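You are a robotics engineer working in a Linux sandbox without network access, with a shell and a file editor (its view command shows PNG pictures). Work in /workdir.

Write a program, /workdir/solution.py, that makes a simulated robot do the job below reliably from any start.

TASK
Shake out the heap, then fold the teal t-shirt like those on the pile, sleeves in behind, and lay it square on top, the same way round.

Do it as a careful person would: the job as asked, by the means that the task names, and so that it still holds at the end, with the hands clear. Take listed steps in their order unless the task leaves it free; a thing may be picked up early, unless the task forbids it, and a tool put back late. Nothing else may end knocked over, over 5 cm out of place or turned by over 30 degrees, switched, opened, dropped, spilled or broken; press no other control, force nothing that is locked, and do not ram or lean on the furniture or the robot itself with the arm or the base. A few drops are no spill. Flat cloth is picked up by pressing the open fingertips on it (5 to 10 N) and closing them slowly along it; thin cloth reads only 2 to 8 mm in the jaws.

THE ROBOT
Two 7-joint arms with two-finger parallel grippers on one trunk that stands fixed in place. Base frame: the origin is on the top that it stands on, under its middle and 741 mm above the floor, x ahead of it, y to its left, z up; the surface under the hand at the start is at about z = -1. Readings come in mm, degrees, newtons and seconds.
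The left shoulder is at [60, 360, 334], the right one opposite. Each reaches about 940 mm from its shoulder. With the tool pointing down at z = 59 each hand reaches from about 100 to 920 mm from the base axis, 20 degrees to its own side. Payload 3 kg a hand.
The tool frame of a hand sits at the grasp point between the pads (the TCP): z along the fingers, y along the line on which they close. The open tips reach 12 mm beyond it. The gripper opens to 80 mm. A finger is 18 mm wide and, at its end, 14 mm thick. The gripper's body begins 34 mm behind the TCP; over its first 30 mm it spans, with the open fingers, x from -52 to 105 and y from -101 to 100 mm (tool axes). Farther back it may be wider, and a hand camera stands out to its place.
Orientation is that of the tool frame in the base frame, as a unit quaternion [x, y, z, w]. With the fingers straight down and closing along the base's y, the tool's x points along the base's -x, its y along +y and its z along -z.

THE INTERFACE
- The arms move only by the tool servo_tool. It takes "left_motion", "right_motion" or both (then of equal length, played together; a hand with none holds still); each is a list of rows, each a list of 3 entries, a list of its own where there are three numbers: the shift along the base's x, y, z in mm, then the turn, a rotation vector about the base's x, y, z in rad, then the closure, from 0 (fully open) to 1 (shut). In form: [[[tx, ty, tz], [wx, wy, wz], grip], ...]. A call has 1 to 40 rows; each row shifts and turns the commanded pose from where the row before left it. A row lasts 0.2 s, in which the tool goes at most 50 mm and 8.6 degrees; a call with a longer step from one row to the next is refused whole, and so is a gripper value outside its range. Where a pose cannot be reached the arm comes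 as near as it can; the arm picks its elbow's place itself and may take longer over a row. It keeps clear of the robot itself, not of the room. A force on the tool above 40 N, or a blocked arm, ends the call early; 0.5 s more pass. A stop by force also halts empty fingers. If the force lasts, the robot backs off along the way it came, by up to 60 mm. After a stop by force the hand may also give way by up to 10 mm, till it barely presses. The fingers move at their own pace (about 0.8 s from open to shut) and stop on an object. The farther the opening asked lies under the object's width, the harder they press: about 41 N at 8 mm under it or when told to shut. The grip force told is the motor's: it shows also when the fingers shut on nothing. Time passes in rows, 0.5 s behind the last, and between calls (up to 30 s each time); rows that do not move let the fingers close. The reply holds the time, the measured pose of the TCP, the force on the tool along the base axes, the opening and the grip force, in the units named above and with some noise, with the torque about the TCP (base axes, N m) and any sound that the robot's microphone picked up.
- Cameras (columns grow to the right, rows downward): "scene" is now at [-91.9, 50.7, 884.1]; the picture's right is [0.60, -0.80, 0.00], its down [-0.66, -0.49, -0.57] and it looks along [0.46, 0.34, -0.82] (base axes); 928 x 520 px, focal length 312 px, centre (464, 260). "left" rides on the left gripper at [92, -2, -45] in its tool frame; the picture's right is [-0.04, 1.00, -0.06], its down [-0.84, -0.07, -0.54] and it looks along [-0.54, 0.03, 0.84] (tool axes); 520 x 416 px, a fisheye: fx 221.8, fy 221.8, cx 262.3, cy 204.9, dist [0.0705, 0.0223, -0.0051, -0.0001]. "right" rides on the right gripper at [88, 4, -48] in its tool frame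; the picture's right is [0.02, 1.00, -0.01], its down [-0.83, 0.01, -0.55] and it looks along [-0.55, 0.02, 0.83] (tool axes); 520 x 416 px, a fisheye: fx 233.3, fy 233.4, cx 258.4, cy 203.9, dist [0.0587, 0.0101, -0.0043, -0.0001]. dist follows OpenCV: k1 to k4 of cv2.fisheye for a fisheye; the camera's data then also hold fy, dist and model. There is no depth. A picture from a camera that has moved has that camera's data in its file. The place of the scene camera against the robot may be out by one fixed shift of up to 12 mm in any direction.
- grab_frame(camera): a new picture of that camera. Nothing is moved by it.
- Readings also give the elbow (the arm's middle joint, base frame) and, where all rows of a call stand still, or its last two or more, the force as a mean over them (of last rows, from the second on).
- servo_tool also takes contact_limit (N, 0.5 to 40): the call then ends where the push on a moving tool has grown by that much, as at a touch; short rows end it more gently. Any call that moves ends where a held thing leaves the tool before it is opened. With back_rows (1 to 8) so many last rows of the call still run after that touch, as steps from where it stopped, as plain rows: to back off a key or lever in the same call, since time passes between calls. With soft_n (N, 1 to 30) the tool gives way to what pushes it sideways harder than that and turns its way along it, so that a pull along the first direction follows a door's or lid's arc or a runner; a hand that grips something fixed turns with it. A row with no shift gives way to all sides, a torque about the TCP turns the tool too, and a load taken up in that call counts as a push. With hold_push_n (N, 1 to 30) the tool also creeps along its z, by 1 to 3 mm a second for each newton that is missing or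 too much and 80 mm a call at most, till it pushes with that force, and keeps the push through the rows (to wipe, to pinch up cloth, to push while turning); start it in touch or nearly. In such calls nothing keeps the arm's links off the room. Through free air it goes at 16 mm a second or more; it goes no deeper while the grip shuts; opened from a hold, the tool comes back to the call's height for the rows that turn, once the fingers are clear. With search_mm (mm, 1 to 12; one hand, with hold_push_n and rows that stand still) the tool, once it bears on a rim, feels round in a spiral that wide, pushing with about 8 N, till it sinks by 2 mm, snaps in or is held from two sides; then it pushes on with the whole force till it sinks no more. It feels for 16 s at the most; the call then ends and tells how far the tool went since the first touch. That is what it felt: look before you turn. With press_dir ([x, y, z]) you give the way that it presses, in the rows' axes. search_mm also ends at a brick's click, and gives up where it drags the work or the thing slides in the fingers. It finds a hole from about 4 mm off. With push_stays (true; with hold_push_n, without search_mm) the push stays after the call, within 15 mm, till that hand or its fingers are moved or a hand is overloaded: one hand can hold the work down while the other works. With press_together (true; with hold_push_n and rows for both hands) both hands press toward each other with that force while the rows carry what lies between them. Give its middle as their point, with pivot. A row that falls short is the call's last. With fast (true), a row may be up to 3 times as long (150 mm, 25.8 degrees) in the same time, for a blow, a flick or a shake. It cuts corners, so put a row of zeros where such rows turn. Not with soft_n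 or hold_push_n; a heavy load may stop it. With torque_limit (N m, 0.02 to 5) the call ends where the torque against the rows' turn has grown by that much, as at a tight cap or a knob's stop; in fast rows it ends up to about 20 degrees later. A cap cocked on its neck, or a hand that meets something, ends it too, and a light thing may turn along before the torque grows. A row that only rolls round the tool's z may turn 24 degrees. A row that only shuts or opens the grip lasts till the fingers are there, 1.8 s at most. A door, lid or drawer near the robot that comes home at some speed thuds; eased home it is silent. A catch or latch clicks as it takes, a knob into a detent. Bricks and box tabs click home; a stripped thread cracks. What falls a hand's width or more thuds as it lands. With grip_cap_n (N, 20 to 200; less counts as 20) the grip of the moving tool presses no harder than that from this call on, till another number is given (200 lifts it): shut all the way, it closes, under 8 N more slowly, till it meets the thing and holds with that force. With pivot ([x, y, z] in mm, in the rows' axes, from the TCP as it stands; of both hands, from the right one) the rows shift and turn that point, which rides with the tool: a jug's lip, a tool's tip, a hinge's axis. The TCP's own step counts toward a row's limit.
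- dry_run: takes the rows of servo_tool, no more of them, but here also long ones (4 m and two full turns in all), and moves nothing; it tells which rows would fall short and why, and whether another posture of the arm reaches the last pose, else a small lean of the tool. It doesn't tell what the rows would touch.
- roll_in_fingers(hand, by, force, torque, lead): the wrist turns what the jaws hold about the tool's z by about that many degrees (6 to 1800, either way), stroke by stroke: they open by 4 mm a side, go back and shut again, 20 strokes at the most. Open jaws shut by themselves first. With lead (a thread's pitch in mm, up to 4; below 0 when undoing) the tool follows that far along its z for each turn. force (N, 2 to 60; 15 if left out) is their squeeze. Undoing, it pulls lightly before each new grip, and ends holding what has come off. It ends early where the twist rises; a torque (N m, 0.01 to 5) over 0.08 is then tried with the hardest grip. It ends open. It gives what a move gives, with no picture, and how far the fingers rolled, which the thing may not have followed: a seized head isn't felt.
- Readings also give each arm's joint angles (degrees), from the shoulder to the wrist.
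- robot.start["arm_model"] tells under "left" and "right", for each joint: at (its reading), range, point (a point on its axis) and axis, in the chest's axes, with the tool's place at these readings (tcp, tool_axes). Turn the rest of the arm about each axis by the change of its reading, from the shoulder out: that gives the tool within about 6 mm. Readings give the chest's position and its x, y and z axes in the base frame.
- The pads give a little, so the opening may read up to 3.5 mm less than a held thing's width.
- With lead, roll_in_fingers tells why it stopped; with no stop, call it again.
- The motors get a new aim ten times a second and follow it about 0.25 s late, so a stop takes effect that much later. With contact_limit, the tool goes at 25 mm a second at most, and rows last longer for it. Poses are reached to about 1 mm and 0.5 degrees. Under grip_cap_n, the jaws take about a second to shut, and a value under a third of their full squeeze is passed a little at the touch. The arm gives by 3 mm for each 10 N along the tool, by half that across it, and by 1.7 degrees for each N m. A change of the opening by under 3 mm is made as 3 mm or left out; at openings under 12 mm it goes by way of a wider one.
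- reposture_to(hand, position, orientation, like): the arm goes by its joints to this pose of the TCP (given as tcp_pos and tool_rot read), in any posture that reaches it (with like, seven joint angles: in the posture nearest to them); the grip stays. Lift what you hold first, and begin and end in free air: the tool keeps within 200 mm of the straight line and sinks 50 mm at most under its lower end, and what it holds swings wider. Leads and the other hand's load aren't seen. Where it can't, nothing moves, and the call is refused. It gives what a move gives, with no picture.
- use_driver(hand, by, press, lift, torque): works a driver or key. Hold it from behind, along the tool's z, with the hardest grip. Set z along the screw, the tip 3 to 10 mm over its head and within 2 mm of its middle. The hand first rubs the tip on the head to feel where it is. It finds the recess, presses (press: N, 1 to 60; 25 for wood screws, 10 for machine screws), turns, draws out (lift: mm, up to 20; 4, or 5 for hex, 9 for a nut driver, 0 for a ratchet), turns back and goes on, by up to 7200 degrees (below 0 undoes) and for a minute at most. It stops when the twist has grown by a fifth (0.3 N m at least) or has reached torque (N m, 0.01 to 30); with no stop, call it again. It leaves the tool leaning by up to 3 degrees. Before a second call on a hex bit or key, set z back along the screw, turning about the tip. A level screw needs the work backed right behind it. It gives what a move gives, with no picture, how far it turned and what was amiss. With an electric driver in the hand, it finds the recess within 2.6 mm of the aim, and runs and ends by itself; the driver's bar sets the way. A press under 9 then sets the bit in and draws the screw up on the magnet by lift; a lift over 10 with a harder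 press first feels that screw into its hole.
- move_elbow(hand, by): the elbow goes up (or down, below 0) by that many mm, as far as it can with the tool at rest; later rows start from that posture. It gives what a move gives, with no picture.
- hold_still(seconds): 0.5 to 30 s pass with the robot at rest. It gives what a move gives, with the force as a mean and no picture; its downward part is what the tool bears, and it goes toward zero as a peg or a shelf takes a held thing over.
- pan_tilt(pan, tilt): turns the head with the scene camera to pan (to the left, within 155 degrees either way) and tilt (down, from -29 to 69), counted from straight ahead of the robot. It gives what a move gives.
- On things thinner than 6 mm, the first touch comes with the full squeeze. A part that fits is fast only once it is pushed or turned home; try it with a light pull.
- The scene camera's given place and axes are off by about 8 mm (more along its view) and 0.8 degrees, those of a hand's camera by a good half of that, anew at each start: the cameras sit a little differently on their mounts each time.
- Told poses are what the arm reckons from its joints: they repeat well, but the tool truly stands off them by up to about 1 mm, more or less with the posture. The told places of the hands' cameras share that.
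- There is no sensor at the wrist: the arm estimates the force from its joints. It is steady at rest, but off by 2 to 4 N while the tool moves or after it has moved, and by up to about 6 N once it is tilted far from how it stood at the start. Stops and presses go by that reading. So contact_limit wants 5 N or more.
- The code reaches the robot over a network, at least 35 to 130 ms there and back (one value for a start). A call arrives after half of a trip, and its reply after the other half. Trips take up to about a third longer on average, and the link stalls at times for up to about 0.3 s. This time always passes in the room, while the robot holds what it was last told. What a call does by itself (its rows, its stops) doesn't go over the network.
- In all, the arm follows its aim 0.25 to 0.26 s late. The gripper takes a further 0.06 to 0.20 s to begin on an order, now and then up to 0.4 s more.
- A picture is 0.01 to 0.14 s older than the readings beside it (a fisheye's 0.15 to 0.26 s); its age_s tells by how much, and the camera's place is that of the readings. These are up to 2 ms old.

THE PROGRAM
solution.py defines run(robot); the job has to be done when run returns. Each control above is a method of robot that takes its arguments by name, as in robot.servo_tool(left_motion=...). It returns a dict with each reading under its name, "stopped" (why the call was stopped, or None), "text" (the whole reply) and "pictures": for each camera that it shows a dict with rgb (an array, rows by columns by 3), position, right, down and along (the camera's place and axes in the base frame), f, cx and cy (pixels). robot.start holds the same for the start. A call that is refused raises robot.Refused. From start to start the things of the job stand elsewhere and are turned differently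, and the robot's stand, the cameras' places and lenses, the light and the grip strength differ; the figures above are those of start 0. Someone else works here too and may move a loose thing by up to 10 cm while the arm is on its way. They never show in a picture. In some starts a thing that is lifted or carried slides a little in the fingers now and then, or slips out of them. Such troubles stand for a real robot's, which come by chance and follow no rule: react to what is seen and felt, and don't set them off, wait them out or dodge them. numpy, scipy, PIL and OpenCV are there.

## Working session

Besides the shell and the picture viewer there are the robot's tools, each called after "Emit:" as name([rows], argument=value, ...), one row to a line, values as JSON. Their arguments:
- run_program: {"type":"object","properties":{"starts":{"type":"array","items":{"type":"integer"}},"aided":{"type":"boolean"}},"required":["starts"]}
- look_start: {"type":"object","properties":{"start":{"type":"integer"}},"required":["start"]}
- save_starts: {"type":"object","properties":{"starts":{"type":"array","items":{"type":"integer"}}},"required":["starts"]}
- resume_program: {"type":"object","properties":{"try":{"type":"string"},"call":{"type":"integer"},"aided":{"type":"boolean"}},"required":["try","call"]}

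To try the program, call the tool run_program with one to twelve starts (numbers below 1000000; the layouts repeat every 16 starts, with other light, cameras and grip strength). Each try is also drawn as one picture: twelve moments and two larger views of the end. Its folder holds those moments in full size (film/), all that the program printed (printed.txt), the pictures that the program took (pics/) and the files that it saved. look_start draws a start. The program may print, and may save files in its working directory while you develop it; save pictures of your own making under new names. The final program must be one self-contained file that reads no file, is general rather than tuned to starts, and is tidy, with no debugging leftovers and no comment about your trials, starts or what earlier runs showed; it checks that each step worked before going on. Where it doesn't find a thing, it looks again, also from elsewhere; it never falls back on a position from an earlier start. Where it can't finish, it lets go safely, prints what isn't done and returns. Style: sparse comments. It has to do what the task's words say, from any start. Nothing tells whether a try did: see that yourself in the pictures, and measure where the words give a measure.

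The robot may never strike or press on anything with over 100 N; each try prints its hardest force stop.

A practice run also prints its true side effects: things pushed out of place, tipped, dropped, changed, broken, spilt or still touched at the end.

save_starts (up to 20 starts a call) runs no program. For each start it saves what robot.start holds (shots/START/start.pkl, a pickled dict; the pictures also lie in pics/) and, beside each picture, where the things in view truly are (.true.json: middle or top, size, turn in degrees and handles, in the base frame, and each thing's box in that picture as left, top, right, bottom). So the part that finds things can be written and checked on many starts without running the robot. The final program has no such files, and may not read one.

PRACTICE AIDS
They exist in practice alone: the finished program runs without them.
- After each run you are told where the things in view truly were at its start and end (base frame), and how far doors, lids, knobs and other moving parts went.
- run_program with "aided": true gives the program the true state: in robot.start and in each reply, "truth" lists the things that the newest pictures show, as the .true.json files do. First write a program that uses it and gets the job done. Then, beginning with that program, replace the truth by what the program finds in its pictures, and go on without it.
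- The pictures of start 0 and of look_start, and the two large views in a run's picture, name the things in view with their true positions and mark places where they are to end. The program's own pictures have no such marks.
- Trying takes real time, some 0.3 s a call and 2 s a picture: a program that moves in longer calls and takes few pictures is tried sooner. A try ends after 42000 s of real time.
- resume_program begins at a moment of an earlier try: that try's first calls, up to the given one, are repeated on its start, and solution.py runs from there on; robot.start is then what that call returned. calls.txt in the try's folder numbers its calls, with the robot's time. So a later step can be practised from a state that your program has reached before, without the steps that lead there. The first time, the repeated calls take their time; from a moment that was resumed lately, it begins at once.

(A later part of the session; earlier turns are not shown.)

```bash
cd /workdir && cat dev/dbg.py dev/m.py dev/s.sh dev/build.sh dev/rep.py; bash dev/s.sh 059 'collar|halved|crease|packet|print|SETBACK|piletruth' | cut -c1-260
```

```text
import os, re, sys, time, json, pickle
import numpy as np, cv2
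T0 = time.time(); N = [0]; FRAME = [np.zeros(2), 0.0]; LAST = [None]
START = int((re.search(r"start(\d+)", os.getcwd()) or [0, 0])[1])
def log(*a): open("log.txt", "a").write(" ".join(map(str, a)) + "\n")
def var(name, default):
    v = json.load(open("/workdir/dev/vars.json")).get(name)
    if v is None: return default
    v = v.get(str(START), default) if isinstance(v, dict) else v[START % len(v)]
    log("VAR", name, v); return v
def fmt(t):
    c, a = FRAME[0], np.radians(FRAME[1])
    M = np.array([[np.cos(a), np.sin(a)], [-np.sin(a), np.cos(a)]])
    f = lambda p: "(%d,%d,%d)" % (*(M @ (np.array(p[:2]) - c)), p[2])
    s = "corners " + "".join(map(f, t["corners"])) + " top %d" % t["top_z"]
    return s + (" own " + "".join(map(f, t["own_corners"])) + " neck " + f(t["neck"]) + " open %.2f" % t["lies_open"] if "neck" in t else "")
def truth(rep):
    for t in rep.get("truth") or []:
        if t["name"] == "teal t-shirt": log("   truth", fmt(t)); LAST[0] = t
        elif "folded" in t["name"]: log("   piletruth", fmt(t))
def moved(arms, ways, stopped):
    s = arms.state; f = sys._getframe(2)
    log("  .%s<%s t=%.0f/%d" % (f.f_code.co_name, f.f_back.f_code.co_name, s["t"], time.time() - T0),
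        *["%s%s g%.1f f%s q%s" % (h[0], np.round(s[h + "_tcp_pos"]).astype(int).tolist(), s[h + "_finger_gap"], np.round(s[h + "_contact_force"]).astype(int).tolist(), np.round(s[h + "_joint angles"]).astype(int).tolist()) for h in ways], "STOP " + stopped[:90] if stopped else "")
def show(tag, pl, marks=()):
    im = pl.rgb[::-1, ::-1].copy()
    P = lambda p: tuple(int(v) for v in ((pl.xy[-1, -1] - np.array(p[:2])) / 1.5 + .5)[::-1])
    for c in pl.cloths:
        for p in pl.outline(c)[::6]: cv2.circle(im, P(p), 0, (255, 255, 0), -1)
    for m in marks: cv2.circle(im, P(m), 3, (255, 0, 0), 1)
    if tag in ("shirt", "halved", "packet", "side") and pl.cloths:
        c = P(min((pl.xy[m].mean(0) for m in pl.cloths), key=lambda m: np.linalg.norm(m - (400, 100)))); im = cv2.getRectSubPix(im, (400, 400) if tag != "packet" else (220, 220), c)
    N[0] += 1; cv2.imwrite("dbg_%02d_%s.png" % (N[0], tag), im[..., ::-1])
def pile(tag, job, pl):
    g = np.arange(150, -150, -.75); T, S = np.meshgrid(g, g, indexing="ij")
    ij = ((job.pile.world(T, S) - pl.xy[0, 0]) / 1.5).astype(np.float32)
    im = cv2.remap(pl.rgb, ij[..., 1], ij[..., 0], cv2.INTER_CUBIC)
    q = lambda s, t: (int((150 - s) / .75), int((150 - t) / .75))
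    cv2.rectangle(im, q(job.wide / 2, job.long / 2), q(-job.wide / 2, -job.long / 2), (255, 255, 0), 1)
    N[0] += 1; cv2.imwrite("dbg_%02d_%s.png" % (N[0], tag), im[..., ::-1])
# m.py RUN tag[,tag] cols width : montage of debug pictures
import sys,glob,re,cv2,numpy as np
run,tags,cols,w=sys.argv[1],sys.argv[2].split(','),int(sys.argv[3]),int(sys.argv[4])
ims=[]
for d in sorted([x for r in run.split(',') for x in glob.glob(f'/workdir/runs/{r}*')],key=lambda d:int(d.split('start')[1])):
    for f in sorted(glob.glob(d+'/dbg_*.png')):
        if f[:-4].split('_')[-1] in tags:
            im=cv2.resize(cv2.imread(f),(w,w),interpolation=cv2.INTER_AREA)
            k=np.clip(170/np.percentile(im.max(2),90),1,2.2); im=np.clip(im*k,0,255).astype(np.uint8)
            cv2.putText(im,d.split('start')[1]+' '+f.split('dbg_')[1][:-4],(3,14),0,.45,(255,255,255),1); ims.append(im)
while len(ims)%cols: ims.append(ims[0]*0)
cv2.imwrite('/tmp/a.png',np.vstack([np.hstack(ims[i:i+cols]) for i in range(0,len(ims),cols)]))
# s.sh RUN pattern : matching log lines for each start
for d in $(ls -d /workdir/runs/$1_* | sort -t t -k3 -n); do echo "== ${d##*start}"; grep -E "$2" $d/log.txt | uniq | cut -c1-${3:-200}; done
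cd /workdir && cat src/a_vision.py src/b_arms.py src/c_job.py > solution.py && python3 -c "import ast;ast.parse(open('/workdir/solution.py').read())"
def rep(f, a, b):
    p='/workdir/src/'+{'a':'a_vision','b':'b_arms','c':'c_job'}[f]+'.py'; s=open(p).read()
    assert s.count(a)==1, (s.count(a), a[:70]); open(p,'w').write(s.replace(a,b))
def between(f, a, z, b):
    p='/workdir/src/'+{'a':'a_vision','b':'b_arms','c':'c_job'}[f]+'.py'; s=open(p).read()
    assert s.count(a)==1, (s.count(a), a[:70]); i=s.index(a); j=s.index(z,i+1) if z else len(s); open(p,'w').write(s[:i]+b+s[j:])
== 24
   piletruth corners (-54,702,21)(-59,562,21)(142,533,27)(149,719,29) top 32
   piletruth corners (-44,713,4)(-56,574,3)(143,536,8)(158,720,9) top 11
   piletruth corners (-54,702,21)(-59,562,21)(142,533,27)(149,719,29) top 32
   piletruth corners (-44,713,4)(-56,574,3)(143,536,8)(158,720,9) top 11
   piletruth corners (-54,702,21)(-59,562,21)(142,533,27)(149,719,29) top 32
   piletruth corners (-44,713,4)(-56,574,3)(143,536,8)(158,720,9) top 11
collar -50 [array([195.34228889,   4.20769249]), array([187.47796371,  -5.99536682])] [232.2, 232.5]
halved [473.2, 34.4] 174.3 neck [216.0, 3.4] 212.1 body 319.5 [121.0, 234.1] [119.4, -225.1]
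crease 68.9
packet [363.7, 43.2] 175.1 215.5 155.1
   piletruth corners (-54,702,21)(-59,562,21)(142,533,27)(149,719,29) top 32
   piletruth corners (-44,713,4)(-56,574,3)(143,536,8)(158,720,9) top 11
   piletruth corners (-110,68,21)(-112,-71,21)(88,-96,27)(91,89,29) top 32
   piletruth corners (-101,79,4)(-109,-59,3)(89,-93,8)(100,90,9) top 11
   piletruth corners (-110,68,22)(-113,-71,21)(90,-91,11)(91,89,12) top 32
   piletruth corners (-101,79,4)(-109,-59,3)(89,-93,8)(100,90,9) top 12
print 61.1 pull 47.1
   piletruth corners (-111,68,18)(-112,-70,21)(88,-93,11)(91,89,28) top 32
   piletruth corners (-101,78,3)(-109,-59,3)(89,-93,8)(100,90,9) top 11
print [8.6, 19.7]
   piletruth corners (-111,68,14)(-113,-70,21)(89,-93,11)(91,90,28) top 32
   piletruth corners (-102,79,1)(-109,-59,3)(89,-93,8)(100,90,9) top 11
== 26
   piletruth corners (-218,695,20)(-189,559,19)(14,580,25)(-25,762,27) top 30
   piletruth corners (-211,708,3)(-188,571,2)(14,583,6)(-17,765,7) top 10
   piletruth corners (-218,695,20)(-189,559,19)(14,580,25)(-25,762,27) top 30
   piletruth corners (-211,708,3)(-188,571,2)(14,583,6)(-17,765,7) top 10
collar -45.1 [array([211.2319967 , -20.26265051]), array([233.97251951, -36.71695058])] [245.0, 219.7]
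halved [472.8, 49.6] 181.6 neck [229.9, -8.8] 212.8 body 346.5 [134.6, 257.9] [105.4, -237.5]
crease 64.4
packet [357.5, 32.4] 181.0 229.8 165.3
   piletruth corners (-218,695,20)(-189,559,19)(14,580,25)(-25,762,27) top 30
   piletruth corners (-211,708,3)(-188,571,2)(14,583,6)(-17,765,7) top 10
   piletruth corners (-110,68,20)(-111,-70,19)(91,-93,25)(92,92,27) top 30
   piletruth corners (-100,80,3)(-107,-58,2)(92,-90,6)(100,94,7) top 10
   piletruth corners (-110,68,20)(-113,-68,16)(92,-89,9)(92,91,27) top 30
   piletruth corners (-100,80,3)(-107,-58,1)(92,-90,6)(100,94,7) top 10
print 41.6 pull 27.6
   piletruth corners (-111,69,17)(-112,-68,18)(90,-91,26)(92,92,27) top 30
   piletruth corners (-100,80,2)(-107,-58,1)(92,-90,6)(100,94,7) top 10
print [9.3, 7.2]
   piletruth corners (-111,70,8)(-112,-68,17)(90,-91,10)(91,94,6) top 30
   piletruth corners (-100,80,-2)(-107,-58,1)(92,-90,6)(125,67,3) top 10
== 27
   piletruth corners (-247,673,21)(-208,539,20)(-7,575,26)(-60,754,28) top 31
   piletruth corners (-241,686,4)(-208,551,3)(-7,578,8)(-52,758,8) top 11
   piletruth corners (-247,673,21)(-208,539,20)(-7,575,26)(-60,754,28) top 31
   piletruth corners (-241,686,4)(-208,551,3)(-7,578,8)(-52,758,8) top 11
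SETBACK the cloth slipped out of the fingers Traceback (most recent call last):
== 29
   piletruth corners (-62,575,25)(135,523,31)(162,707,33)(-42,713,26) top 36
   piletruth corners (-57,586,8)(136,526,13)(172,707,14)(-30,723,9) top 16
   piletruth corners (-62,575,25)(135,523,31)(162,707,33)(-42,713,26) top 36
   piletruth corners (-57,586,8)(136,526,13)(172,707,14)(-30,723,9) top 16
   piletruth corners (-62,575,25)(135,523,31)(162,707,33)(-42,713,26) top 36
   piletruth corners (-57,586,8)(136,526,13)(172,707,14)(-30,723,9) top 16
collar -50 [array([215.20860427,  19.9128382 ]), array([205.14155937, -10.20647057])] [229.7, 239.7]
halved [462.7, 34.9] 175.9 neck [214.6, 2.3] 213.6 body 328.9 [127.3, 240.0] [110.0, -232.6]
crease 67.1
packet [357.9, 37.7] 174.0 217.8 153.6
   piletruth corners (-62,575,25)(135,523,31)(162,707,33)(-42,713,26) top 36
   piletruth corners (-57,586,8)(136,526,13)(172,707,14)(-30,723,9) top 16
   piletruth corners (-114,-75,25)(87,-98,31)(88,87,33)(-114,64,26) top 36
   piletruth corners (-111,-63,8)(88,-95,13)(97,89,14)(-104,75,9) top 16
   piletruth corners (-116,-74,23)(87,-96,32)(88,87,33)(-114,64,26) top 36
   piletruth corners (-112,-63,7)(88,-95,13)(122,61,11)(-104,75,9) top 16
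print 37.3 pull 23.3
   piletruth corners (-115,-75,24)(87,-97,32)(88,87,16)(-114,64,26) top 36
   piletruth corners (-112,-63,7)(88,-95,13)(122,61,11)(-104,75,9) top 16
print [7.8, 8.7]
   piletruth corners (-115,-75,24)(87,-97,32)(87,88,15)(-114,64,20) top 36
   piletruth corners (-112,-63,7)(88,-95,13)(122,61,11)(-105,75,6) top 16
== 30
   piletruth corners (-182,616,20)(-162,478,19)(42,485,25)(15,669,27) top 30
   piletruth corners (-160,490,2)(42,488,7)(24,672,7)(-174,628,3) top 10
   piletruth corners (-182,616,20)(-162,478,19)(42,485,25)(15,669,27) top 30
   piletruth corners (-160,490,2)(42,488,7)(24,672,7)(-174,628,3) top 10
collar -50 [array([208.83585917,  16.27649248]), array([190.47253186,  -1.7151666 ])] [240.0, 241.5]
halved [469.8, 27.5] 181.6 neck [215.0, 8.8] 215.0 body 325.0 [121.1, 243.4] [121.8, -239.9]
crease 72.1
packet [362.5, 18.4] 181.8 214.4 169.6
   piletruth corners (-182,616,20)(-162,478,19)(42,485,25)(15,669,27) top 30
   piletruth corners (-160,490,2)(42,488,7)(24,672,7)(-174,628,3) top 10
   piletruth corners (-109,66,20)(-110,-72,19)(91,-96,25)(93,89,27) top 30
   piletruth corners (-106,-61,2)(92,-93,7)(102,90,7)(-99,77,3) top 10
   piletruth corners (-109,65,20)(-112,-72,14)(92,-97,25)(93,89,27) top 30
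   piletruth corners (-108,-62,1)(93,-94,6)(102,90,7)(-99,77,3) top 10
print 45.3 pull 31.3
   piletruth corners (-109,65,19)(-111,-73,15)(91,-96,25)(93,89,10) top 30
   piletruth corners (-108,-62,1)(92,-93,6)(102,90,7)(-99,77,3) top 10
print [7.2, -2.6]
   piletruth corners (-110,66,14)(-111,-73,15)(91,-96,25)(93,89,10) top 30
   piletruth corners (-108,-62,1)(92,-93,6)(102,90,7)(-99,77,0) top 10
== 31
   piletruth corners (-46,647,28)(-59,508,27)(141,469,33)(157,654,35) top 38
   piletruth corners (-36,657,11)(-54,520,10)(142,471,14)(167,655,15) top 18
   piletruth corners (-46,647,28)(-59,508,27)(141,469,33)(157,654,35) top 38
   piletruth corners (-36,657,11)(-54,520,10)(142,471,14)(167,655,15) top 18
   piletruth corners (-46,647,28)(-59,508,27)(141,469,33)(157,654,35) top 38
   piletruth corners (-36,657,11)(-54,520,10)(142,471,14)(167,655,15) top 18
collar -50 [array([202.82340159,  14.93190224]), array([193.89287506,   0.98222938])] [223.6, 243.9]
halved [464.5, 30.5] 175.4 neck [211.2, 6.9] 211.2 body 328.4 [103.0, 244.5] [107.4, -228.6]
crease 64.1
packet [358.2, 26.5] 174.7 216.6 170.5
   piletruth corners (-46,647,28)(-59,508,27)(141,469,33)(157,654,35) top 38
   piletruth corners (-36,657,11)(-54,520,10)(142,471,14)(167,655,15) top 18
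   piletruth corners (-112,65,28)(-113,-73,27)(89,-95,33)(88,90,35) top 38
   piletruth corners (-103,76,11)(-109,-61,10)(89,-93,14)(98,92,15) top 18
   piletruth corners (-113,65,28)(-113,-74,24)(90,-95,32)(115,63,33) top 38
   piletruth corners (-103,76,11)(-110,-62,9)(89,-92,14)(98,92,15) top 18
print 47.3 pull 33.3
   piletruth corners (-113,64,26)(-114,-73,24)(89,-95,33)(89,90,35) top 38
   piletruth corners (-103,76,11)(-110,-61,9)(89,-93,14)(98,92,15) top 18
print [4.6, -1.1]
   piletruth corners (-113,65,18)(-114,-72,25)(89,-95,34)(89,90,18) top 38
   piletruth corners (-103,76,7)(-110,-62,9)(89,-93,14)(98,92,15) top 18
== 32
   piletruth corners (-208,642,29)(-149,515,28)(44,582,34)(-35,750,36) top 39
   piletruth corners (-204,656,12)(-151,527,11)(44,584,15)(-27,755,16) top 19
   piletruth corners (-208,642,29)(-149,515,28)(44,582,34)(-35,750,36) top 39
   piletruth corners (-204,656,12)(-151,527,11)(44,584,15)(-27,755,16) top 19
collar -37.4 [array([219.06569034,  -6.80525908]), array([217.00729518, -37.9174587 ])] [247.5, 220.9]
halved [475.3, 80.8] 183.6 neck [220.2, -9.9] 212.1 body 328.6 [135.4, 244.4] [111.7, -239.3]
crease 63.5
packet [367.8, 62.4] 183.2 223.0 154.4
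   piletruth corners (-208,642,29)(-149,515,28)(44,582,34)(-35,750,36) top 39
   piletruth corners (-204,656,12)(-151,527,11)(44,584,15)(-27,755,16) top 19
   piletruth corners (-114,64,29)(-115,-75,28)(87,-97,34)(87,88,36) top 39
   piletruth corners (-105,75,12)(-112,-63,11)(88,-95,15)(97,89,16) top 19
   piletruth corners (-115,64,29)(-116,-74,27)(87,-96,33)(87,88,36) top 39
   piletruth corners (-105,75,12)(-112,-63,10)(88,-94,15)(97,89,16) top 19
print 38.7 pull 24.7
   piletruth corners (-115,64,28)(-115,-74,28)(87,-97,34)(87,88,19) top 39
   piletruth corners (-105,75,12)(-112,-63,10)(88,-95,15)(97,90,16) top 19
print [9.4, -1.1]
   piletruth corners (-115,64,22)(-115,-75,27)(87,-97,34)(87,89,17) top 39
   piletruth corners (-105,75,9)(-112,-63,10)(88,-94,15)(96,90,16) top 19
== 33
   piletruth corners (-160,607,24)(-127,472,24)(75,498,30)(31,679,32) top 35
   piletruth corners (-153,620,8)(-126,484,6)(75,501,11)(40,683,12) top 15
   piletruth corners (-160,607,24)(-127,472,24)(75,498,30)(31,679,32) top 35
   piletruth corners (-153,620,8)(-126,484,6)(75,501,11)(40,683,12) top 15
   piletruth corners (-160,607,24)(-127,472,24)(75,498,30)(31,679,32) top 35
   piletruth corners (-153,620,8)(-126,484,6)(75,501,11)(40,683,12) top 15
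collar -50 [array([202.04878455,   1.8800806 ]), array([179.21087976,  -2.83926635])] [243.1, 235.5]
halved [481.6, 28.8] 182.6 neck [217.4, 7.0] 214.6 body 329.0 [116.3, 242.0] [122.7, -236.4]
crease 64.2
packet [375.6, 9.2] 181.6 218.7 165.9
   piletruth corners (-160,607,24)(-127,472,24)(75,498,30)(31,679,32) top 35
   piletruth corners (-153,620,8)(-126,484,6)(75,501,11)(40,683,12) top 15
   piletruth corners (-113,67,24)(-111,-71,24)(91,-91,30)(88,94,32) top 35
   piletruth corners (-103,78,8)(-107,-59,6)(91,-88,11)(98,96,12) top 15
   piletruth corners (-113,67,24)(-112,-71,21)(91,-89,30)(115,68,30) top 35
   piletruth corners (-103,78,7)(-108,-59,6)(91,-88,11)(98,96,12) top 15
print 19.2 pull 5.2
   piletruth corners (-113,66,23)(-111,-72,21)(91,-90,30)(115,68,30) top 35
   piletruth corners (-103,78,7)(-108,-60,6)(91,-88,11)(98,96,12) top 15
print [-2.6, 2.1]
   piletruth corners (-114,66,20)(-111,-72,21)(91,-90,30)(88,94,15) top 35
   piletruth corners (-103,78,6)(-109,-60,5)(91,-88,11)(98,96,12) top 15
== 34
   piletruth corners (-135,566,27)(66,534,33)(75,720,35)(-128,705,28) top 38
   piletruth corners (-131,578,10)(67,537,15)(85,721,15)(-118,716,11) top 18
   piletruth corners (-135,566,27)(66,534,33)(75,720,35)(-128,705,28) top 38
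   piletruth corners (-131,578,10)(67,537,15)(85,721,15)(-118,716,11) top 18
   piletruth corners (-135,566,27)(66,534,33)(75,720,35)(-128,705,28) top 38
   piletruth corners (-131,578,10)(67,537,15)(85,721,15)(-118,716,11) top 18
collar -50 [array([193.38372312,  -0.45801102]), array([202.6191058 , -12.19930841])] [229.0, 211.6]
halved [480.5, 34.1] 180.1 neck [227.2, 3.6] 212.5 body 330.0 [127.0, 220.2] [122.2, -231.5]
crease 56.7
packet [369.2, 26.1] 180.2 228.5 143.8
   piletruth corners (-135,566,27)(66,534,33)(75,720,35)(-128,705,28) top 38
   piletruth corners (-131,578,10)(67,537,15)(85,721,15)(-118,716,11) top 18
   piletruth corners (-108,-71,27)(93,-94,33)(94,91,35)(-107,67,28) top 38
   piletruth corners (-105,-59,10)(94,-91,15)(104,92,15)(-97,79,11) top 18
   piletruth corners (-109,-70,27)(94,-92,34)(94,91,18)(-107,67,28) top 38
   piletruth corners (-105,-59,9)(94,-91,14)(104,92,15)(-97,79,11) top 18
print 29.6 pull 15.6
   piletruth corners (-108,-70,28)(93,-93,34)(94,91,18)(-108,68,26) top 38
   piletruth corners (-105,-60,10)(94,-91,15)(104,92,15)(-97,79,10) top 18
print [9.7, 19.9]
   piletruth corners (-107,-72,16)(93,-92,19)(93,93,16)(-109,68,16) top 39
   piletruth corners (-105,-60,9)(94,-91,15)(104,92,14)(-97,79,7) top 18
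== 35
   piletruth corners (19,725,25)(9,586,25)(210,549,31)(223,735,32) top 36
   piletruth corners (13,597,7)(211,552,12)(232,736,13)(30,736,8) top 15
   piletruth corners (19,725,25)(9,586,25)(210,549,31)(223,735,32) top 36
   piletruth corners (13,597,7)(211,552,12)(232,736,13)(30,736,8) top 15
   piletruth corners (19,725,25)(9,586,25)(210,549,31)(223,735,32) top 36
   piletruth corners (13,597,7)(211,552,12)(232,736,13)(30,736,8) top 15
   piletruth corners (19,725,25)(9,586,25)(210,549,31)(223,735,32) top 36
collar -50 [array([199.70899039,   0.77457556]), array([213.24253646, -12.83888024])] [217.7, 242.3]
   piletruth corners (19,725,25)(9,586,25)(210,549,31)(223,735,32) top 36
halved [458.0, 33.5] 176.3 neck [214.7, 3.9] 211.2 body 332.2 [124.2, 242.0] [112.7, -219.2]
   piletruth corners (19,725,25)(9,586,25)(210,549,31)(223,735,32) top 36
crease 64.5
   piletruth corners (19,725,25)(9,586,25)(210,549,31)(223,735,32) top 36
packet [350.9, 32.0] 175.6 216.0 156.7
   piletruth corners (19,725,25)(9,586,25)(210,549,31)(223,735,32) top 36
   piletruth corners (13,597,7)(211,552,12)(232,736,13)(30,736,8) top 15
   piletruth corners (-110,72,25)(-110,-67,25)(93,-89,31)(92,96,32) top 36
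   piletruth corners (-106,-56,7)(93,-86,12)(101,98,13)(-100,83,8) top 15
   piletruth corners (-110,72,25)(-111,-66,22)(92,-85,15)(92,96,33) top 36
   piletruth corners (-107,-55,6)(93,-86,12)(101,98,13)(-100,83,8) top 15
print 52.3 pull 38.3
   piletruth corners (-110,73,23)(-110,-65,25)(92,-85,15)(93,96,15) top 36
   piletruth corners (-107,-55,7)(93,-86,12)(102,98,13)(-100,83,7) top 15
print [0.3, 16.6]
   piletruth corners (-110,74,13)(-109,-66,14)(92,-86,16)(93,97,13) top 36
   piletruth corners (-107,-55,6)(93,-86,12)(102,98,12)(-100,83,4) top 15
== 37
   piletruth corners (38,633,23)(25,495,23)(225,454,29)(242,639,31) top 34
   piletruth corners (49,644,6)(29,506,5)(226,457,10)(251,640,11) top 13
   piletruth corners (38,633,23)(25,495,23)(225,454,29)(242,639,31) top 34
   piletruth corners (49,644,6)(29,506,5)(226,457,10)(251,640,11) top 13
   piletruth corners (38,633,23)(25,495,23)(225,454,29)(242,639,31) top 34
   piletruth corners (49,644,6)(29,506,5)(226,457,10)(251,640,11) top 13
collar -50 [array([206.1940937 ,   6.70047926]), array([200.3094302 ,  -7.91540583])] [241.1, 240.4]
halved [463.3, 36.6] 176.8 neck [217.9, 4.7] 210.5 body 332.3 [122.7, 246.6] [114.9, -233.6]
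crease 76.2
packet [355.6, 33.6] 175.7 219.6 173.8
   piletruth corners (38,633,23)(25,495,23)(225,454,29)(242,639,31) top 34
   piletruth corners (49,644,6)(29,506,5)(226,457,10)(251,640,11) top 13
   piletruth corners (-109,71,23)(-112,-66,23)(89,-93,29)(93,92,31) top 34
   piletruth corners (-99,83,6)(-109,-55,5)(90,-90,10)(102,93,11) top 13
   piletruth corners (-109,71,23)(-114,-67,19)(90,-91,27)(93,92,30) top 34
   piletruth corners (-99,83,6)(-109,-55,4)(90,-90,10)(102,93,11) top 14
print 50.5 pull 36.5
   piletruth corners (-110,71,22)(-114,-67,19)(89,-92,28)(93,92,30) top 35
   piletruth corners (-99,83,6)(-109,-55,4)(90,-90,10)(103,93,11) top 14
print [5.1, -8.7]
   piletruth corners (-110,70,19)(-114,-67,19)(89,-92,28)(93,92,13) top 34
   piletruth corners (-100,82,5)(-109,-55,4)(90,-90,10)(102,93,11) top 14
== 52
   piletruth corners (54,645,22)(37,507,22)(235,460,28)(258,645,30) top 33
   piletruth corners (42,518,4)(236,463,9)(288,614,8)(65,655,5) top 13
   piletruth corners (54,645,22)(37,507,22)(235,460,28)(258,645,30) top 33
   piletruth corners (42,518,4)(236,463,9)(288,614,8)(65,655,5) top 13
   piletruth corners (54,645,22)(37,507,22)(235,460,28)(258,645,30) top 33
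   piletruth corners (42,518,4)(236,463,9)(288,614,8)(65,655,5) top 13
   piletruth corners (54,645,22)(37,507,22)(235,460,28)(258,645,30) top 33
collar -50 [array([222.63820318,   1.94672729]), array([213.28753955, -15.00591586])] [243.7, 225.1]
   piletruth corners (54,645,22)(37,507,22)(235,460,28)(258,645,30) top 33
halved [464.7, 37.6] 175.8 neck [219.5, 7.2] 211.0 body 331.3 [118.6, 247.0] [115.8, -232.3]
   piletruth corners (54,645,22)(37,507,22)(235,460,28)(258,645,30) top 33
crease 65.2
   piletruth corners (54,645,22)(37,507,22)(235,460,28)(258,645,30) top 33
packet [353.8, 36.9] 176.5 219.8 171.9
   piletruth corners (54,645,22)(37,507,22)(235,460,28)(258,645,30) top 33
   piletruth corners (42,518,4)(236,463,9)(288,614,8)(65,655,5) top 13
   piletruth corners (-110,69,22)(-111,-69,22)(90,-92,28)(91,93,30) top 33
   piletruth corners (-107,-57,4)(91,-89,9)(125,66,8)(-100,81,5) top 13
   piletruth corners (-110,69,23)(-113,-68,18)(90,-90,12)(91,93,30) top 33
   piletruth corners (-109,-56,3)(91,-89,9)(125,67,8)(-100,81,5) top 13
print 41.5 pull 27.5
   piletruth corners (-110,69,23)(-112,-69,19)(90,-91,28)(91,93,29) top 33
   piletruth corners (-108,-57,3)(91,-89,9)(125,67,8)(-100,81,5) top 13
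print [2.2, -5.8]
   piletruth corners (-110,69,21)(-112,-69,18)(90,-91,28)(91,93,13) top 33
   piletruth corners (-108,-57,3)(91,-89,9)(125,67,8)(-100,81,5) top 13
```

```bash
cd /workdir && python3 dev/m.py 059 patted 4 450
```

```text
(no output)
```

View /tmp/a.png

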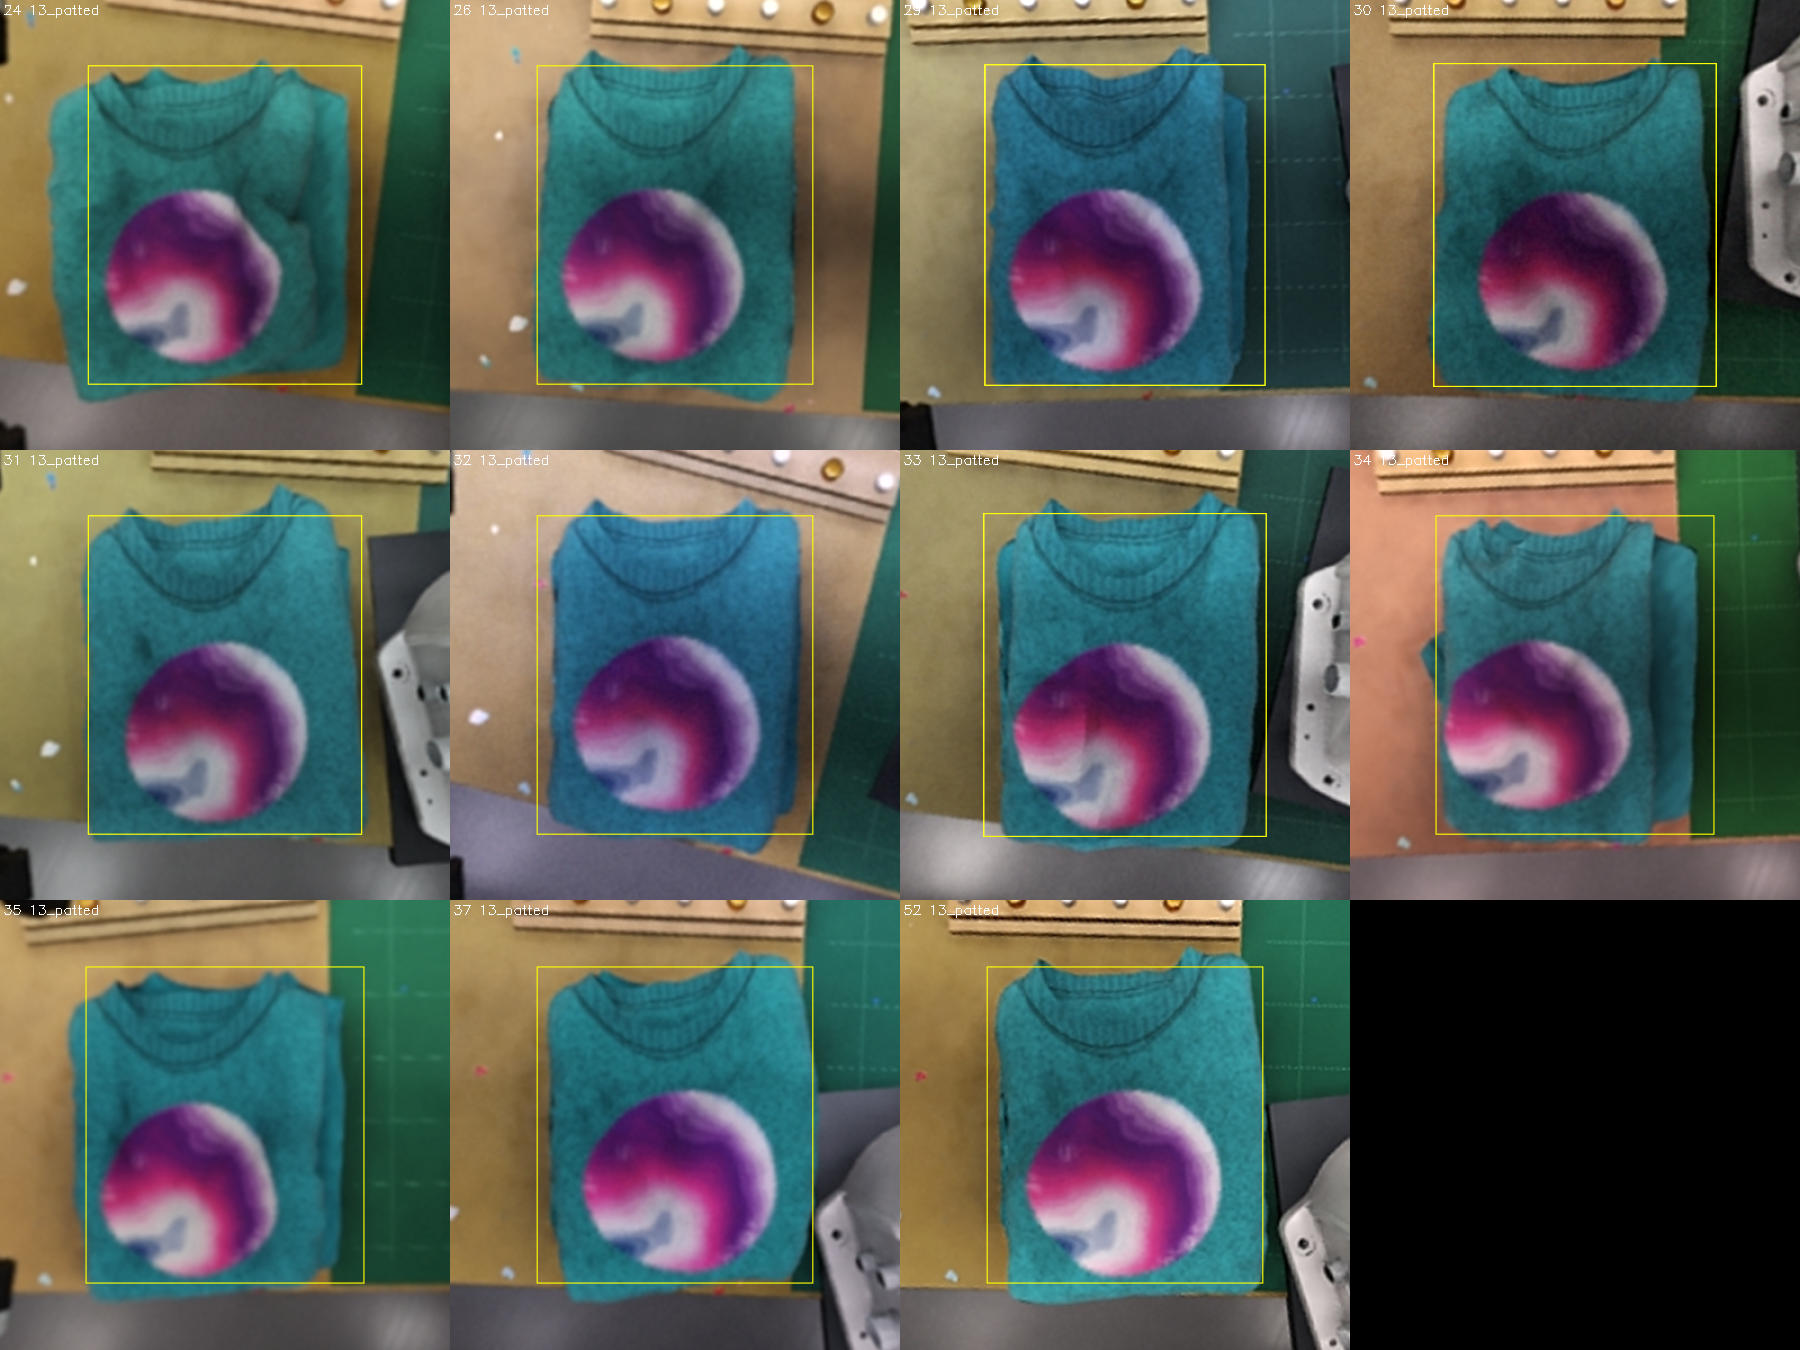

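```bash
cd /workdir && python3 dev/m.py 059 packet,laid,pulled 6 320; for d in runs/059_*; do echo == $d; grep -E "^   truth|print" $d/log.txt | tail -5 | cut -c1-220; done; grep -vE "piletruth" runs/059_start27/log.txt | cut -c1-230 | tail -50
```

```text
== runs/059_start24
   truth corners (-110,21,67)(-80,-95,38)(108,-90,26)(80,45,42) top 85 own (79,19,48)(40,-62,43)(2,83,43)(-15,-21,54) neck (94,-36,38) open 0.21
print 61.1 pull 47.1
   truth corners (-118,96,45)(-82,-55,37)(87,-59,37)(84,110,38) top 84 own (76,92,37)(40,-25,53)(6,93,25)(-13,10,40) neck (93,29,37) open 0.23
print [8.6, 19.7]
   truth corners (-120,96,38)(-82,-55,35)(93,-53,38)(84,111,39) top 75 own (76,91,36)(38,-26,47)(6,93,22)(-14,9,35) neck (94,27,35) open 0.24
== runs/059_start26
   truth corners (-99,48,45)(-113,-95,39)(109,-103,36)(96,38,40) top 77 own (90,7,41)(34,-76,49)(26,58,40)(-29,-30,44) neck (102,-34,32) open 0.23
print 41.6 pull 27.6
   truth corners (-99,92,35)(-110,-68,41)(103,-77,48)(99,74,34) top 64 own (91,41,41)(38,-59,50)(28,64,30)(-30,-18,40) neck (105,6,33) open 0.25
print [9.3, 7.2]
   truth corners (-98,96,21)(-111,-65,39)(103,-72,50)(106,76,28) top 59 own (91,42,29)(38,-53,47)(29,65,20)(-28,-20,33) neck (106,8,26) open 0.26
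== runs/059_start27
   truth corners (228,503,-5)(412,373,0)(444,458,-7)(246,557,-5) top 102 own (262,454,-7)(330,479,-7)(409,393,-8)(267,539,-8) neck (424,475,-4) open 0.20
   truth corners (228,503,-5)(412,373,0)(444,458,-7)(246,557,-5) top 102 own (262,454,-7)(330,479,-7)(409,393,-8)(267,539,-8) neck (424,475,-4) open 0.20
   truth corners (228,503,-5)(412,373,0)(444,458,-7)(246,557,-5) top 102 own (262,454,-7)(330,479,-7)(409,393,-8)(267,539,-8) neck (424,475,-4) open 0.20
   truth corners (211,-99,3)(521,2,2)(439,306,-6)(175,264,13) top 30 own (439,306,-6)(521,2,2)(215,-95,-8)(194,252,7) neck (353,99,-3) open 0.58
   truth corners (276,-188,0)(296,-205,-1)(505,154,-4)(272,286,-7) top 31 own (272,286,-7)(426,94,30)(295,-193,-8)(503,144,-5) neck (307,-20,-7) open 0.38
== runs/059_start29
   truth corners (-101,46,65)(-104,-88,41)(121,-81,40)(93,50,42) top 92 own (92,25,58)(68,-41,47)(17,82,44)(-5,-40,45) neck (101,-32,46) open 0.23
print 37.3 pull 23.3
   truth corners (-108,76,58)(-106,-71,52)(102,-67,49)(96,74,52) top 73 own (85,63,52)(68,-18,54)(15,82,37)(-5,-31,46) neck (96,8,44) open 0.23
print [7.8, 8.7]
   truth corners (-110,78,48)(-106,-72,51)(101,-67,49)(91,80,40) top 66 own (84,62,45)(67,-16,52)(14,83,32)(-7,-32,41) neck (96,9,40) open 0.24
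== runs/059_start30
   truth corners (-103,51,44)(-105,-102,35)(104,-101,34)(89,40,55) top 75 own (81,21,46)(52,-80,43)(13,60,35)(4,-62,41) neck (90,-41,32) open 0.23
print 45.3 pull 31.3
   truth corners (-101,84,47)(-105,-79,45)(102,-83,43)(92,71,52) top 71 own (79,52,43)(52,-58,44)(13,61,28)(8,-43,40) neck (93,-7,34) open 0.24
print [7.2, -2.6]
   truth corners (-104,85,37)(-106,-78,44)(101,-81,44)(86,80,39) top 63 own (77,51,37)(52,-57,45)(13,60,22)(9,-43,41) neck (94,-7,34) open 0.25
== runs/059_start31
   truth corners (-106,43,75)(-99,-113,52)(115,-91,46)(82,57,46) top 91 own (78,36,52)(76,-59,53)(-6,52,46)(-2,-55,50) neck (104,-27,50) open 0.24
print 47.3 pull 33.3
   truth corners (-114,84,59)(-103,-89,58)(104,-70,50)(92,81,48) top 70 own (79,66,50)(76,-35,54)(-6,52,32)(-3,-38,49) neck (101,11,47) open 0.26
print [4.6, -1.1]
   truth corners (-116,86,43)(-103,-86,60)(104,-68,51)(83,94,40) top 70 own (78,71,42)(76,-34,50)(-6,53,27)(-2,-37,44) neck (102,12,40) open 0.26
== runs/059_start32
   truth corners (-98,52,60)(-120,-85,54)(105,-104,43)(95,37,49) top 88 own (91,20,54)(55,-14,51)(30,65,42)(-4,-57,47) neck (100,-37,46) open 0.23
print 38.7 pull 24.7
   truth corners (-103,79,48)(-118,-63,46)(100,-82,49)(115,50,59) top 72 own (89,52,52)(54,-4,48)(29,65,37)(-3,-50,46) neck (100,1,47) open 0.24
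print [9.4, -1.1]
   truth corners (-105,82,38)(-117,-64,42)(100,-82,50)(101,69,46) top 69 own (92,50,43)(54,-3,45)(28,64,31)(-4,-49,45) neck (101,1,41) open 0.24
== runs/059_start33
   truth corners (-109,56,71)(-111,-78,32)(100,-89,46)(95,57,54) top 94 own (76,37,51)(86,-20,42)(17,65,37)(4,-39,42) neck (99,-14,48) open 0.23
print 19.2 pull 5.2
   truth corners (-109,72,54)(-113,-73,39)(101,-76,56)(94,71,47) top 81 own (74,49,51)(86,-19,41)(18,65,33)(4,-39,42) neck (99,-1,48) open 0.23
print [-2.6, 2.1]
   truth corners (-109,79,42)(-113,-73,39)(101,-76,56)(94,75,42) top 66 own (73,51,47)(86,-19,41)(18,65,32)(4,-39,42) neck (100,0,45) open 0.24
== runs/059_start34
   truth corners (-96,-73,47)(120,-69,42)(101,39,61)(-97,50,69) top 90 own (73,41,50)(66,-36,56)(21,92,54)(-8,-23,48) neck (100,-19,42) open 0.21
print 29.6 pull 15.6
   truth corners (-104,-49,57)(104,-56,50)(102,78,50)(-103,82,43) top 72 own (72,57,47)(65,-23,50)(24,94,50)(-8,-15,43) neck (98,15,41) open 0.21
print [9.7, 19.9]
   truth corners (-107,-46,51)(106,-51,48)(102,84,36)(-105,85,32) top 62 own (72,61,37)(65,-21,44)(27,102,33)(-9,-16,39) neck (101,19,36) open 0.22
== runs/059_start35
   truth corners (-111,29,67)(-101,-90,39)(104,-85,25)(81,42,37) top 88 own (83,17,54)(83,-24,42)(6,71,44)(-8,-63,58) neck (93,-35,44) open 0.21
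print 52.3 pull 38.3
   truth corners (-118,84,53)(-105,-53,52)(85,-64,45)(89,90,53) top 77 own (79,74,49)(82,-16,42)(10,81,33)(-5,-28,50) neck (92,23,40) open 0.23
print [0.3, 16.6]
   truth corners (-120,91,36)(-103,-51,48)(87,-59,36)(83,105,39) top 71 own (78,75,33)(80,-14,34)(10,82,24)(-3,-30,36) neck (93,27,35) open 0.24
== runs/059_start37
   truth corners (-108,38,48)(-100,-97,45)(115,-98,46)(81,52,43) top 79 own (84,26,50)(89,-84,50)(12,52,42)(-1,-59,59) neck (98,-34,37) open 0.23
print 50.5 pull 36.5
   truth corners (-111,68,36)(-94,-79,35)(104,-78,48)(84,79,37) top 71 own (80,63,46)(88,-50,50)(11,54,32)(-2,-39,59) neck (96,6,38) open 0.24
print [5.1, -8.7]
   truth corners (-115,66,49)(-94,-79,35)(105,-78,48)(87,81,46) top 68 own (81,64,44)(88,-49,50)(11,54,30)(-2,-39,56) neck (96,7,38) open 0.25
== runs/059_start52
   truth corners (-108,37,87)(-100,-102,36)(111,-96,41)(85,64,34) top 95 own (83,8,41)(77,-42,49)(6,49,41)(-2,-41,41) neck (101,-24,42) open 0.25
print 41.5 pull 27.5
   truth corners (-113,71,63)(-101,-86,42)(106,-76,48)(91,80,49) top 75 own (84,31,44)(78,-29,46)(6,48,28)(-3,-31,43) neck (99,4,40) open 0.25
print [2.2, -5.8]
   truth corners (-116,74,50)(-101,-87,41)(106,-75,49)(90,83,43) top 63 own (83,31,42)(78,-29,45)(5,46,25)(-3,-31,41) neck (100,5,40) open 0.25
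  .travel<look t=99/587 r[417, 50, 345] g79.9 f[0, 0, -1] q[44, 8, 0, 104, 15, 84, 40] 
   truth corners (211,-99,3)(521,2,2)(439,306,-6)(175,264,13) top 30 own (439,306,-6)(521,2,2)(215,-95,-8)(194,252,7) neck (353,99,-3) open 0.58
corners [428.9, 295.8] [223.9, -86.2]
  .travel<shake_out t=102/589 l[363, 424, 312] g45.7 f[-2, 1, -1] q[-10, -44, -2, 160, -2, 63, 1] 
  .travel<pinch t=105/591 r[224, -86, 157] g43.9 f[-2, 1, 1] q[55, -19, 5, 169, 3, 32, 40] 
  .pinch<shake_out t=109/629 r[224, -87, 7] g3.2 f[-1, -2, 1] q[59, 20, -2, 165, -9, -5, 49] 
  .shake_out<attempt t=111/654 r[212, -108, 52] g3.1 f[-1, 0, 0] q[25, 6, 31, 168, -9, 15, 2] 
  .travel<pinch t=114/695 l[429, 296, 156] g42.8 f[0, 0, 0] q[17, -10, -8, 160, -3, 29, -62] 
  .pinch<shake_out t=119/758 l[428, 296, 8] g2.9 f[0, 0, 0] q[13, 22, 0, 157, 10, 2, -71] 
  .rise<hang t=120/788 l[428, 296, 178] g2.7 f[2, -2, -2] q[18, -14, -9, 160, -4, 34, -61] r[212, -108, 222] g3.1 f[0, 0, -1] q[33, -36, 28, 165, 20, 57, -19] 
  .hang<shake_out t=123/840 l[369, 317, 422] g2.5 f[2, 1, -2] q[1, -46, 5, 146, 4, 80, 10] r[414, -138, 422] g3.1 f[-1, 1, 1] q[6, -28, 22, 131, 10, 75, 18] 
straighten right [6.4, -27.7, 21.6, 131.2, 10.1, 75.3, 17.5] [31.5, -25.4, 0.6, 131.3, 0.1, 74.6, 26.3]
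  .hang<shake_out t=127/927 l[366, 354, 422] g2.7 f[0, -3, 0] q[-1, -47, 2, 146, 1, 81, 5] r[416, -173, 422] g3.2 f[-1, 3, 0] q[30, -28, -2, 134, -1, 75, 23] STOP stopped in row 9 (left hand): the force on the tool changed by as m
  .hang<shake_out t=130/981 l[365, 348, 423] g2.5 f[1, -2, 0] q[-1, -47, 2, 146, 2, 81, 6] r[416, -167, 422] g3.2 f[-2, 3, 1] q[30, -28, -1, 134, 0, 74, 24] 
  .shake_out<attempt t=135/1079 l[244, 337, 21] g2.5 f[1, -2, 0] q[0, 12, 6, 168, -3, 34, 15] r[293, -179, 22] g3.2 f[0, 3, 0] q[36, 14, 1, 168, -1, 3, 33] 
  .shake_out<attempt t=136/1103 l[244, 338, 21] g45.9 f[0, 0, -2] q[0, 12, 6, 168, -3, 34, 14] r[294, -179, 22] g45.5 f[-1, 0, 1] q[37, 14, 0, 168, -2, 4, 33] 
  .rise<shake_out t=138/1111 l[244, 338, 121] g45.9 f[0, 0, -2] q[1, -12, 7, 169, 2, 60, 11] r[294, -179, 121] g45.5 f[0, 1, -1] q[38, -12, -1, 169, 0, 32, 32] 
  .travel<park t=140/1112 l[354, 422, 322] g45.9 f[1, 0, -1] q[-8, -46, -4, 160, -3, 66, 2] 
  .travel<look t=143/1114 r[416, 50, 346] g79.6 f[0, 1, 0] q[42, 8, 2, 104, 15, 84, 40] 
   truth corners (276,-188,0)(296,-205,-1)(505,154,-4)(272,286,-7) top 31 own (272,286,-7)(426,94,30)(295,-193,-8)(503,144,-5) neck (307,-20,-7) open 0.38
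corners [421.9, 168.9] [299.2, -181.5]
  .travel<shake_out t=145/1117 l[364, 424, 311] g45.9 f[0, 1, 1] q[-8, -43, -4, 160, -3, 63, 2] 
  .travel<pinch t=148/1119 r[300, -182, 158] g43.6 f[0, 0, 1] q[39, -20, -4, 169, -1, 38, 11] 
  .pinch<shake_out t=158/1214 r[299, -181, 7] g7.0 f[0, 0, 1] q[36, 18, 2, 168, 5, -4, 7] 
  .shake_out<attempt t=160/1239 r[290, -206, 53] g6.8 f[1, 1, 0] q[-45, 13, 67, 168, 0, 20, -44] 
  .travel<pinch t=163/1293 l[422, 168, 157] g42.8 f[0, 2, -2] q[23, -4, 5, 155, 1, 30, -37] 
  .pinch<shake_out t=168/1376 l[422, 169, 7] g1.4 f[2, 1, 1] q[25, 24, 1, 151, -7, 5, -32] 
  .pinch<shake_out t=172/1447 l[422, 169, 6] g1.6 f[0, 0, 0] q[24, 24, 2, 150, -7, 5, -31] 
  .rise<hang t=174/1479 l[421, 168, 176] g1.6 f[0, -1, -2] q[20, -8, 8, 154, 2, 34, -38] r[291, -206, 223] g6.8 f[0, 0, 0] q[-113, 43, 135, 165, -17, 61, -23] 
  .hang<shake_out t=178/1525 l[372, 287, 422] g1.3 f[2, -1, -2] q[4, -44, 7, 145, 5, 80, 13] r[409, -108, 421] g7.0 f[0, 1, 0] q[-100, 30, 143, 129, -18, 77, 46] 
SETBACK the cloth slipped out of the fingers Traceback (most recent call last):
  File "solution.py", line 917, in run
    job.attempt()
    ~~~~~~~~~~~^^
  File "solution.py", line 895, in attempt
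    self.shake_out(outline)
    ~~~~~~~~~~~~~~^^^^^^^^^
  File "solution.py", line 664, in shake_out
    half = self.hang(430, 140, True)
  File "solution.py", line 625, in hang
    arms.go(self.abreast(self.work, max(self.span(), least), (-110, height, 0)))
    ~~~~~~~^^^^^^^^^^^^^^^^^^^^^^^^^^^^^^^^^^^^^^^^^^^^^^^^^^^^^^^^^^^^^^^^^^^^^
  File "solution.py", line 348, in go
    raise Setback("the cloth slipped out of the fingers")
<run_path>.Setback: the cloth slipped out of the fingers

  .let_go<run t=179/1546 l[372, 287, 421] g60.5 f[2, 0, -1] q[4, -44, 7, 145, 5, 80, 13] 
  .let_go<run t=182/1587 r[410, -108, 91] g6.8 f[0, 0, 0] q[-96, -14, 137, 149, 27, 23, 11] 
  .let_go<run t=183/1607 r[410, -108, 90] g59.8 f[-1, 0, 1] q[-96, -15, 137, 149, 27, 22, 11] 
  .rise<let_go t=184/1626 r[410, -108, 200] g59.8 f[-1, 0, 0] q[-90, 13, 125, 149, -16, 40, 42] 
```

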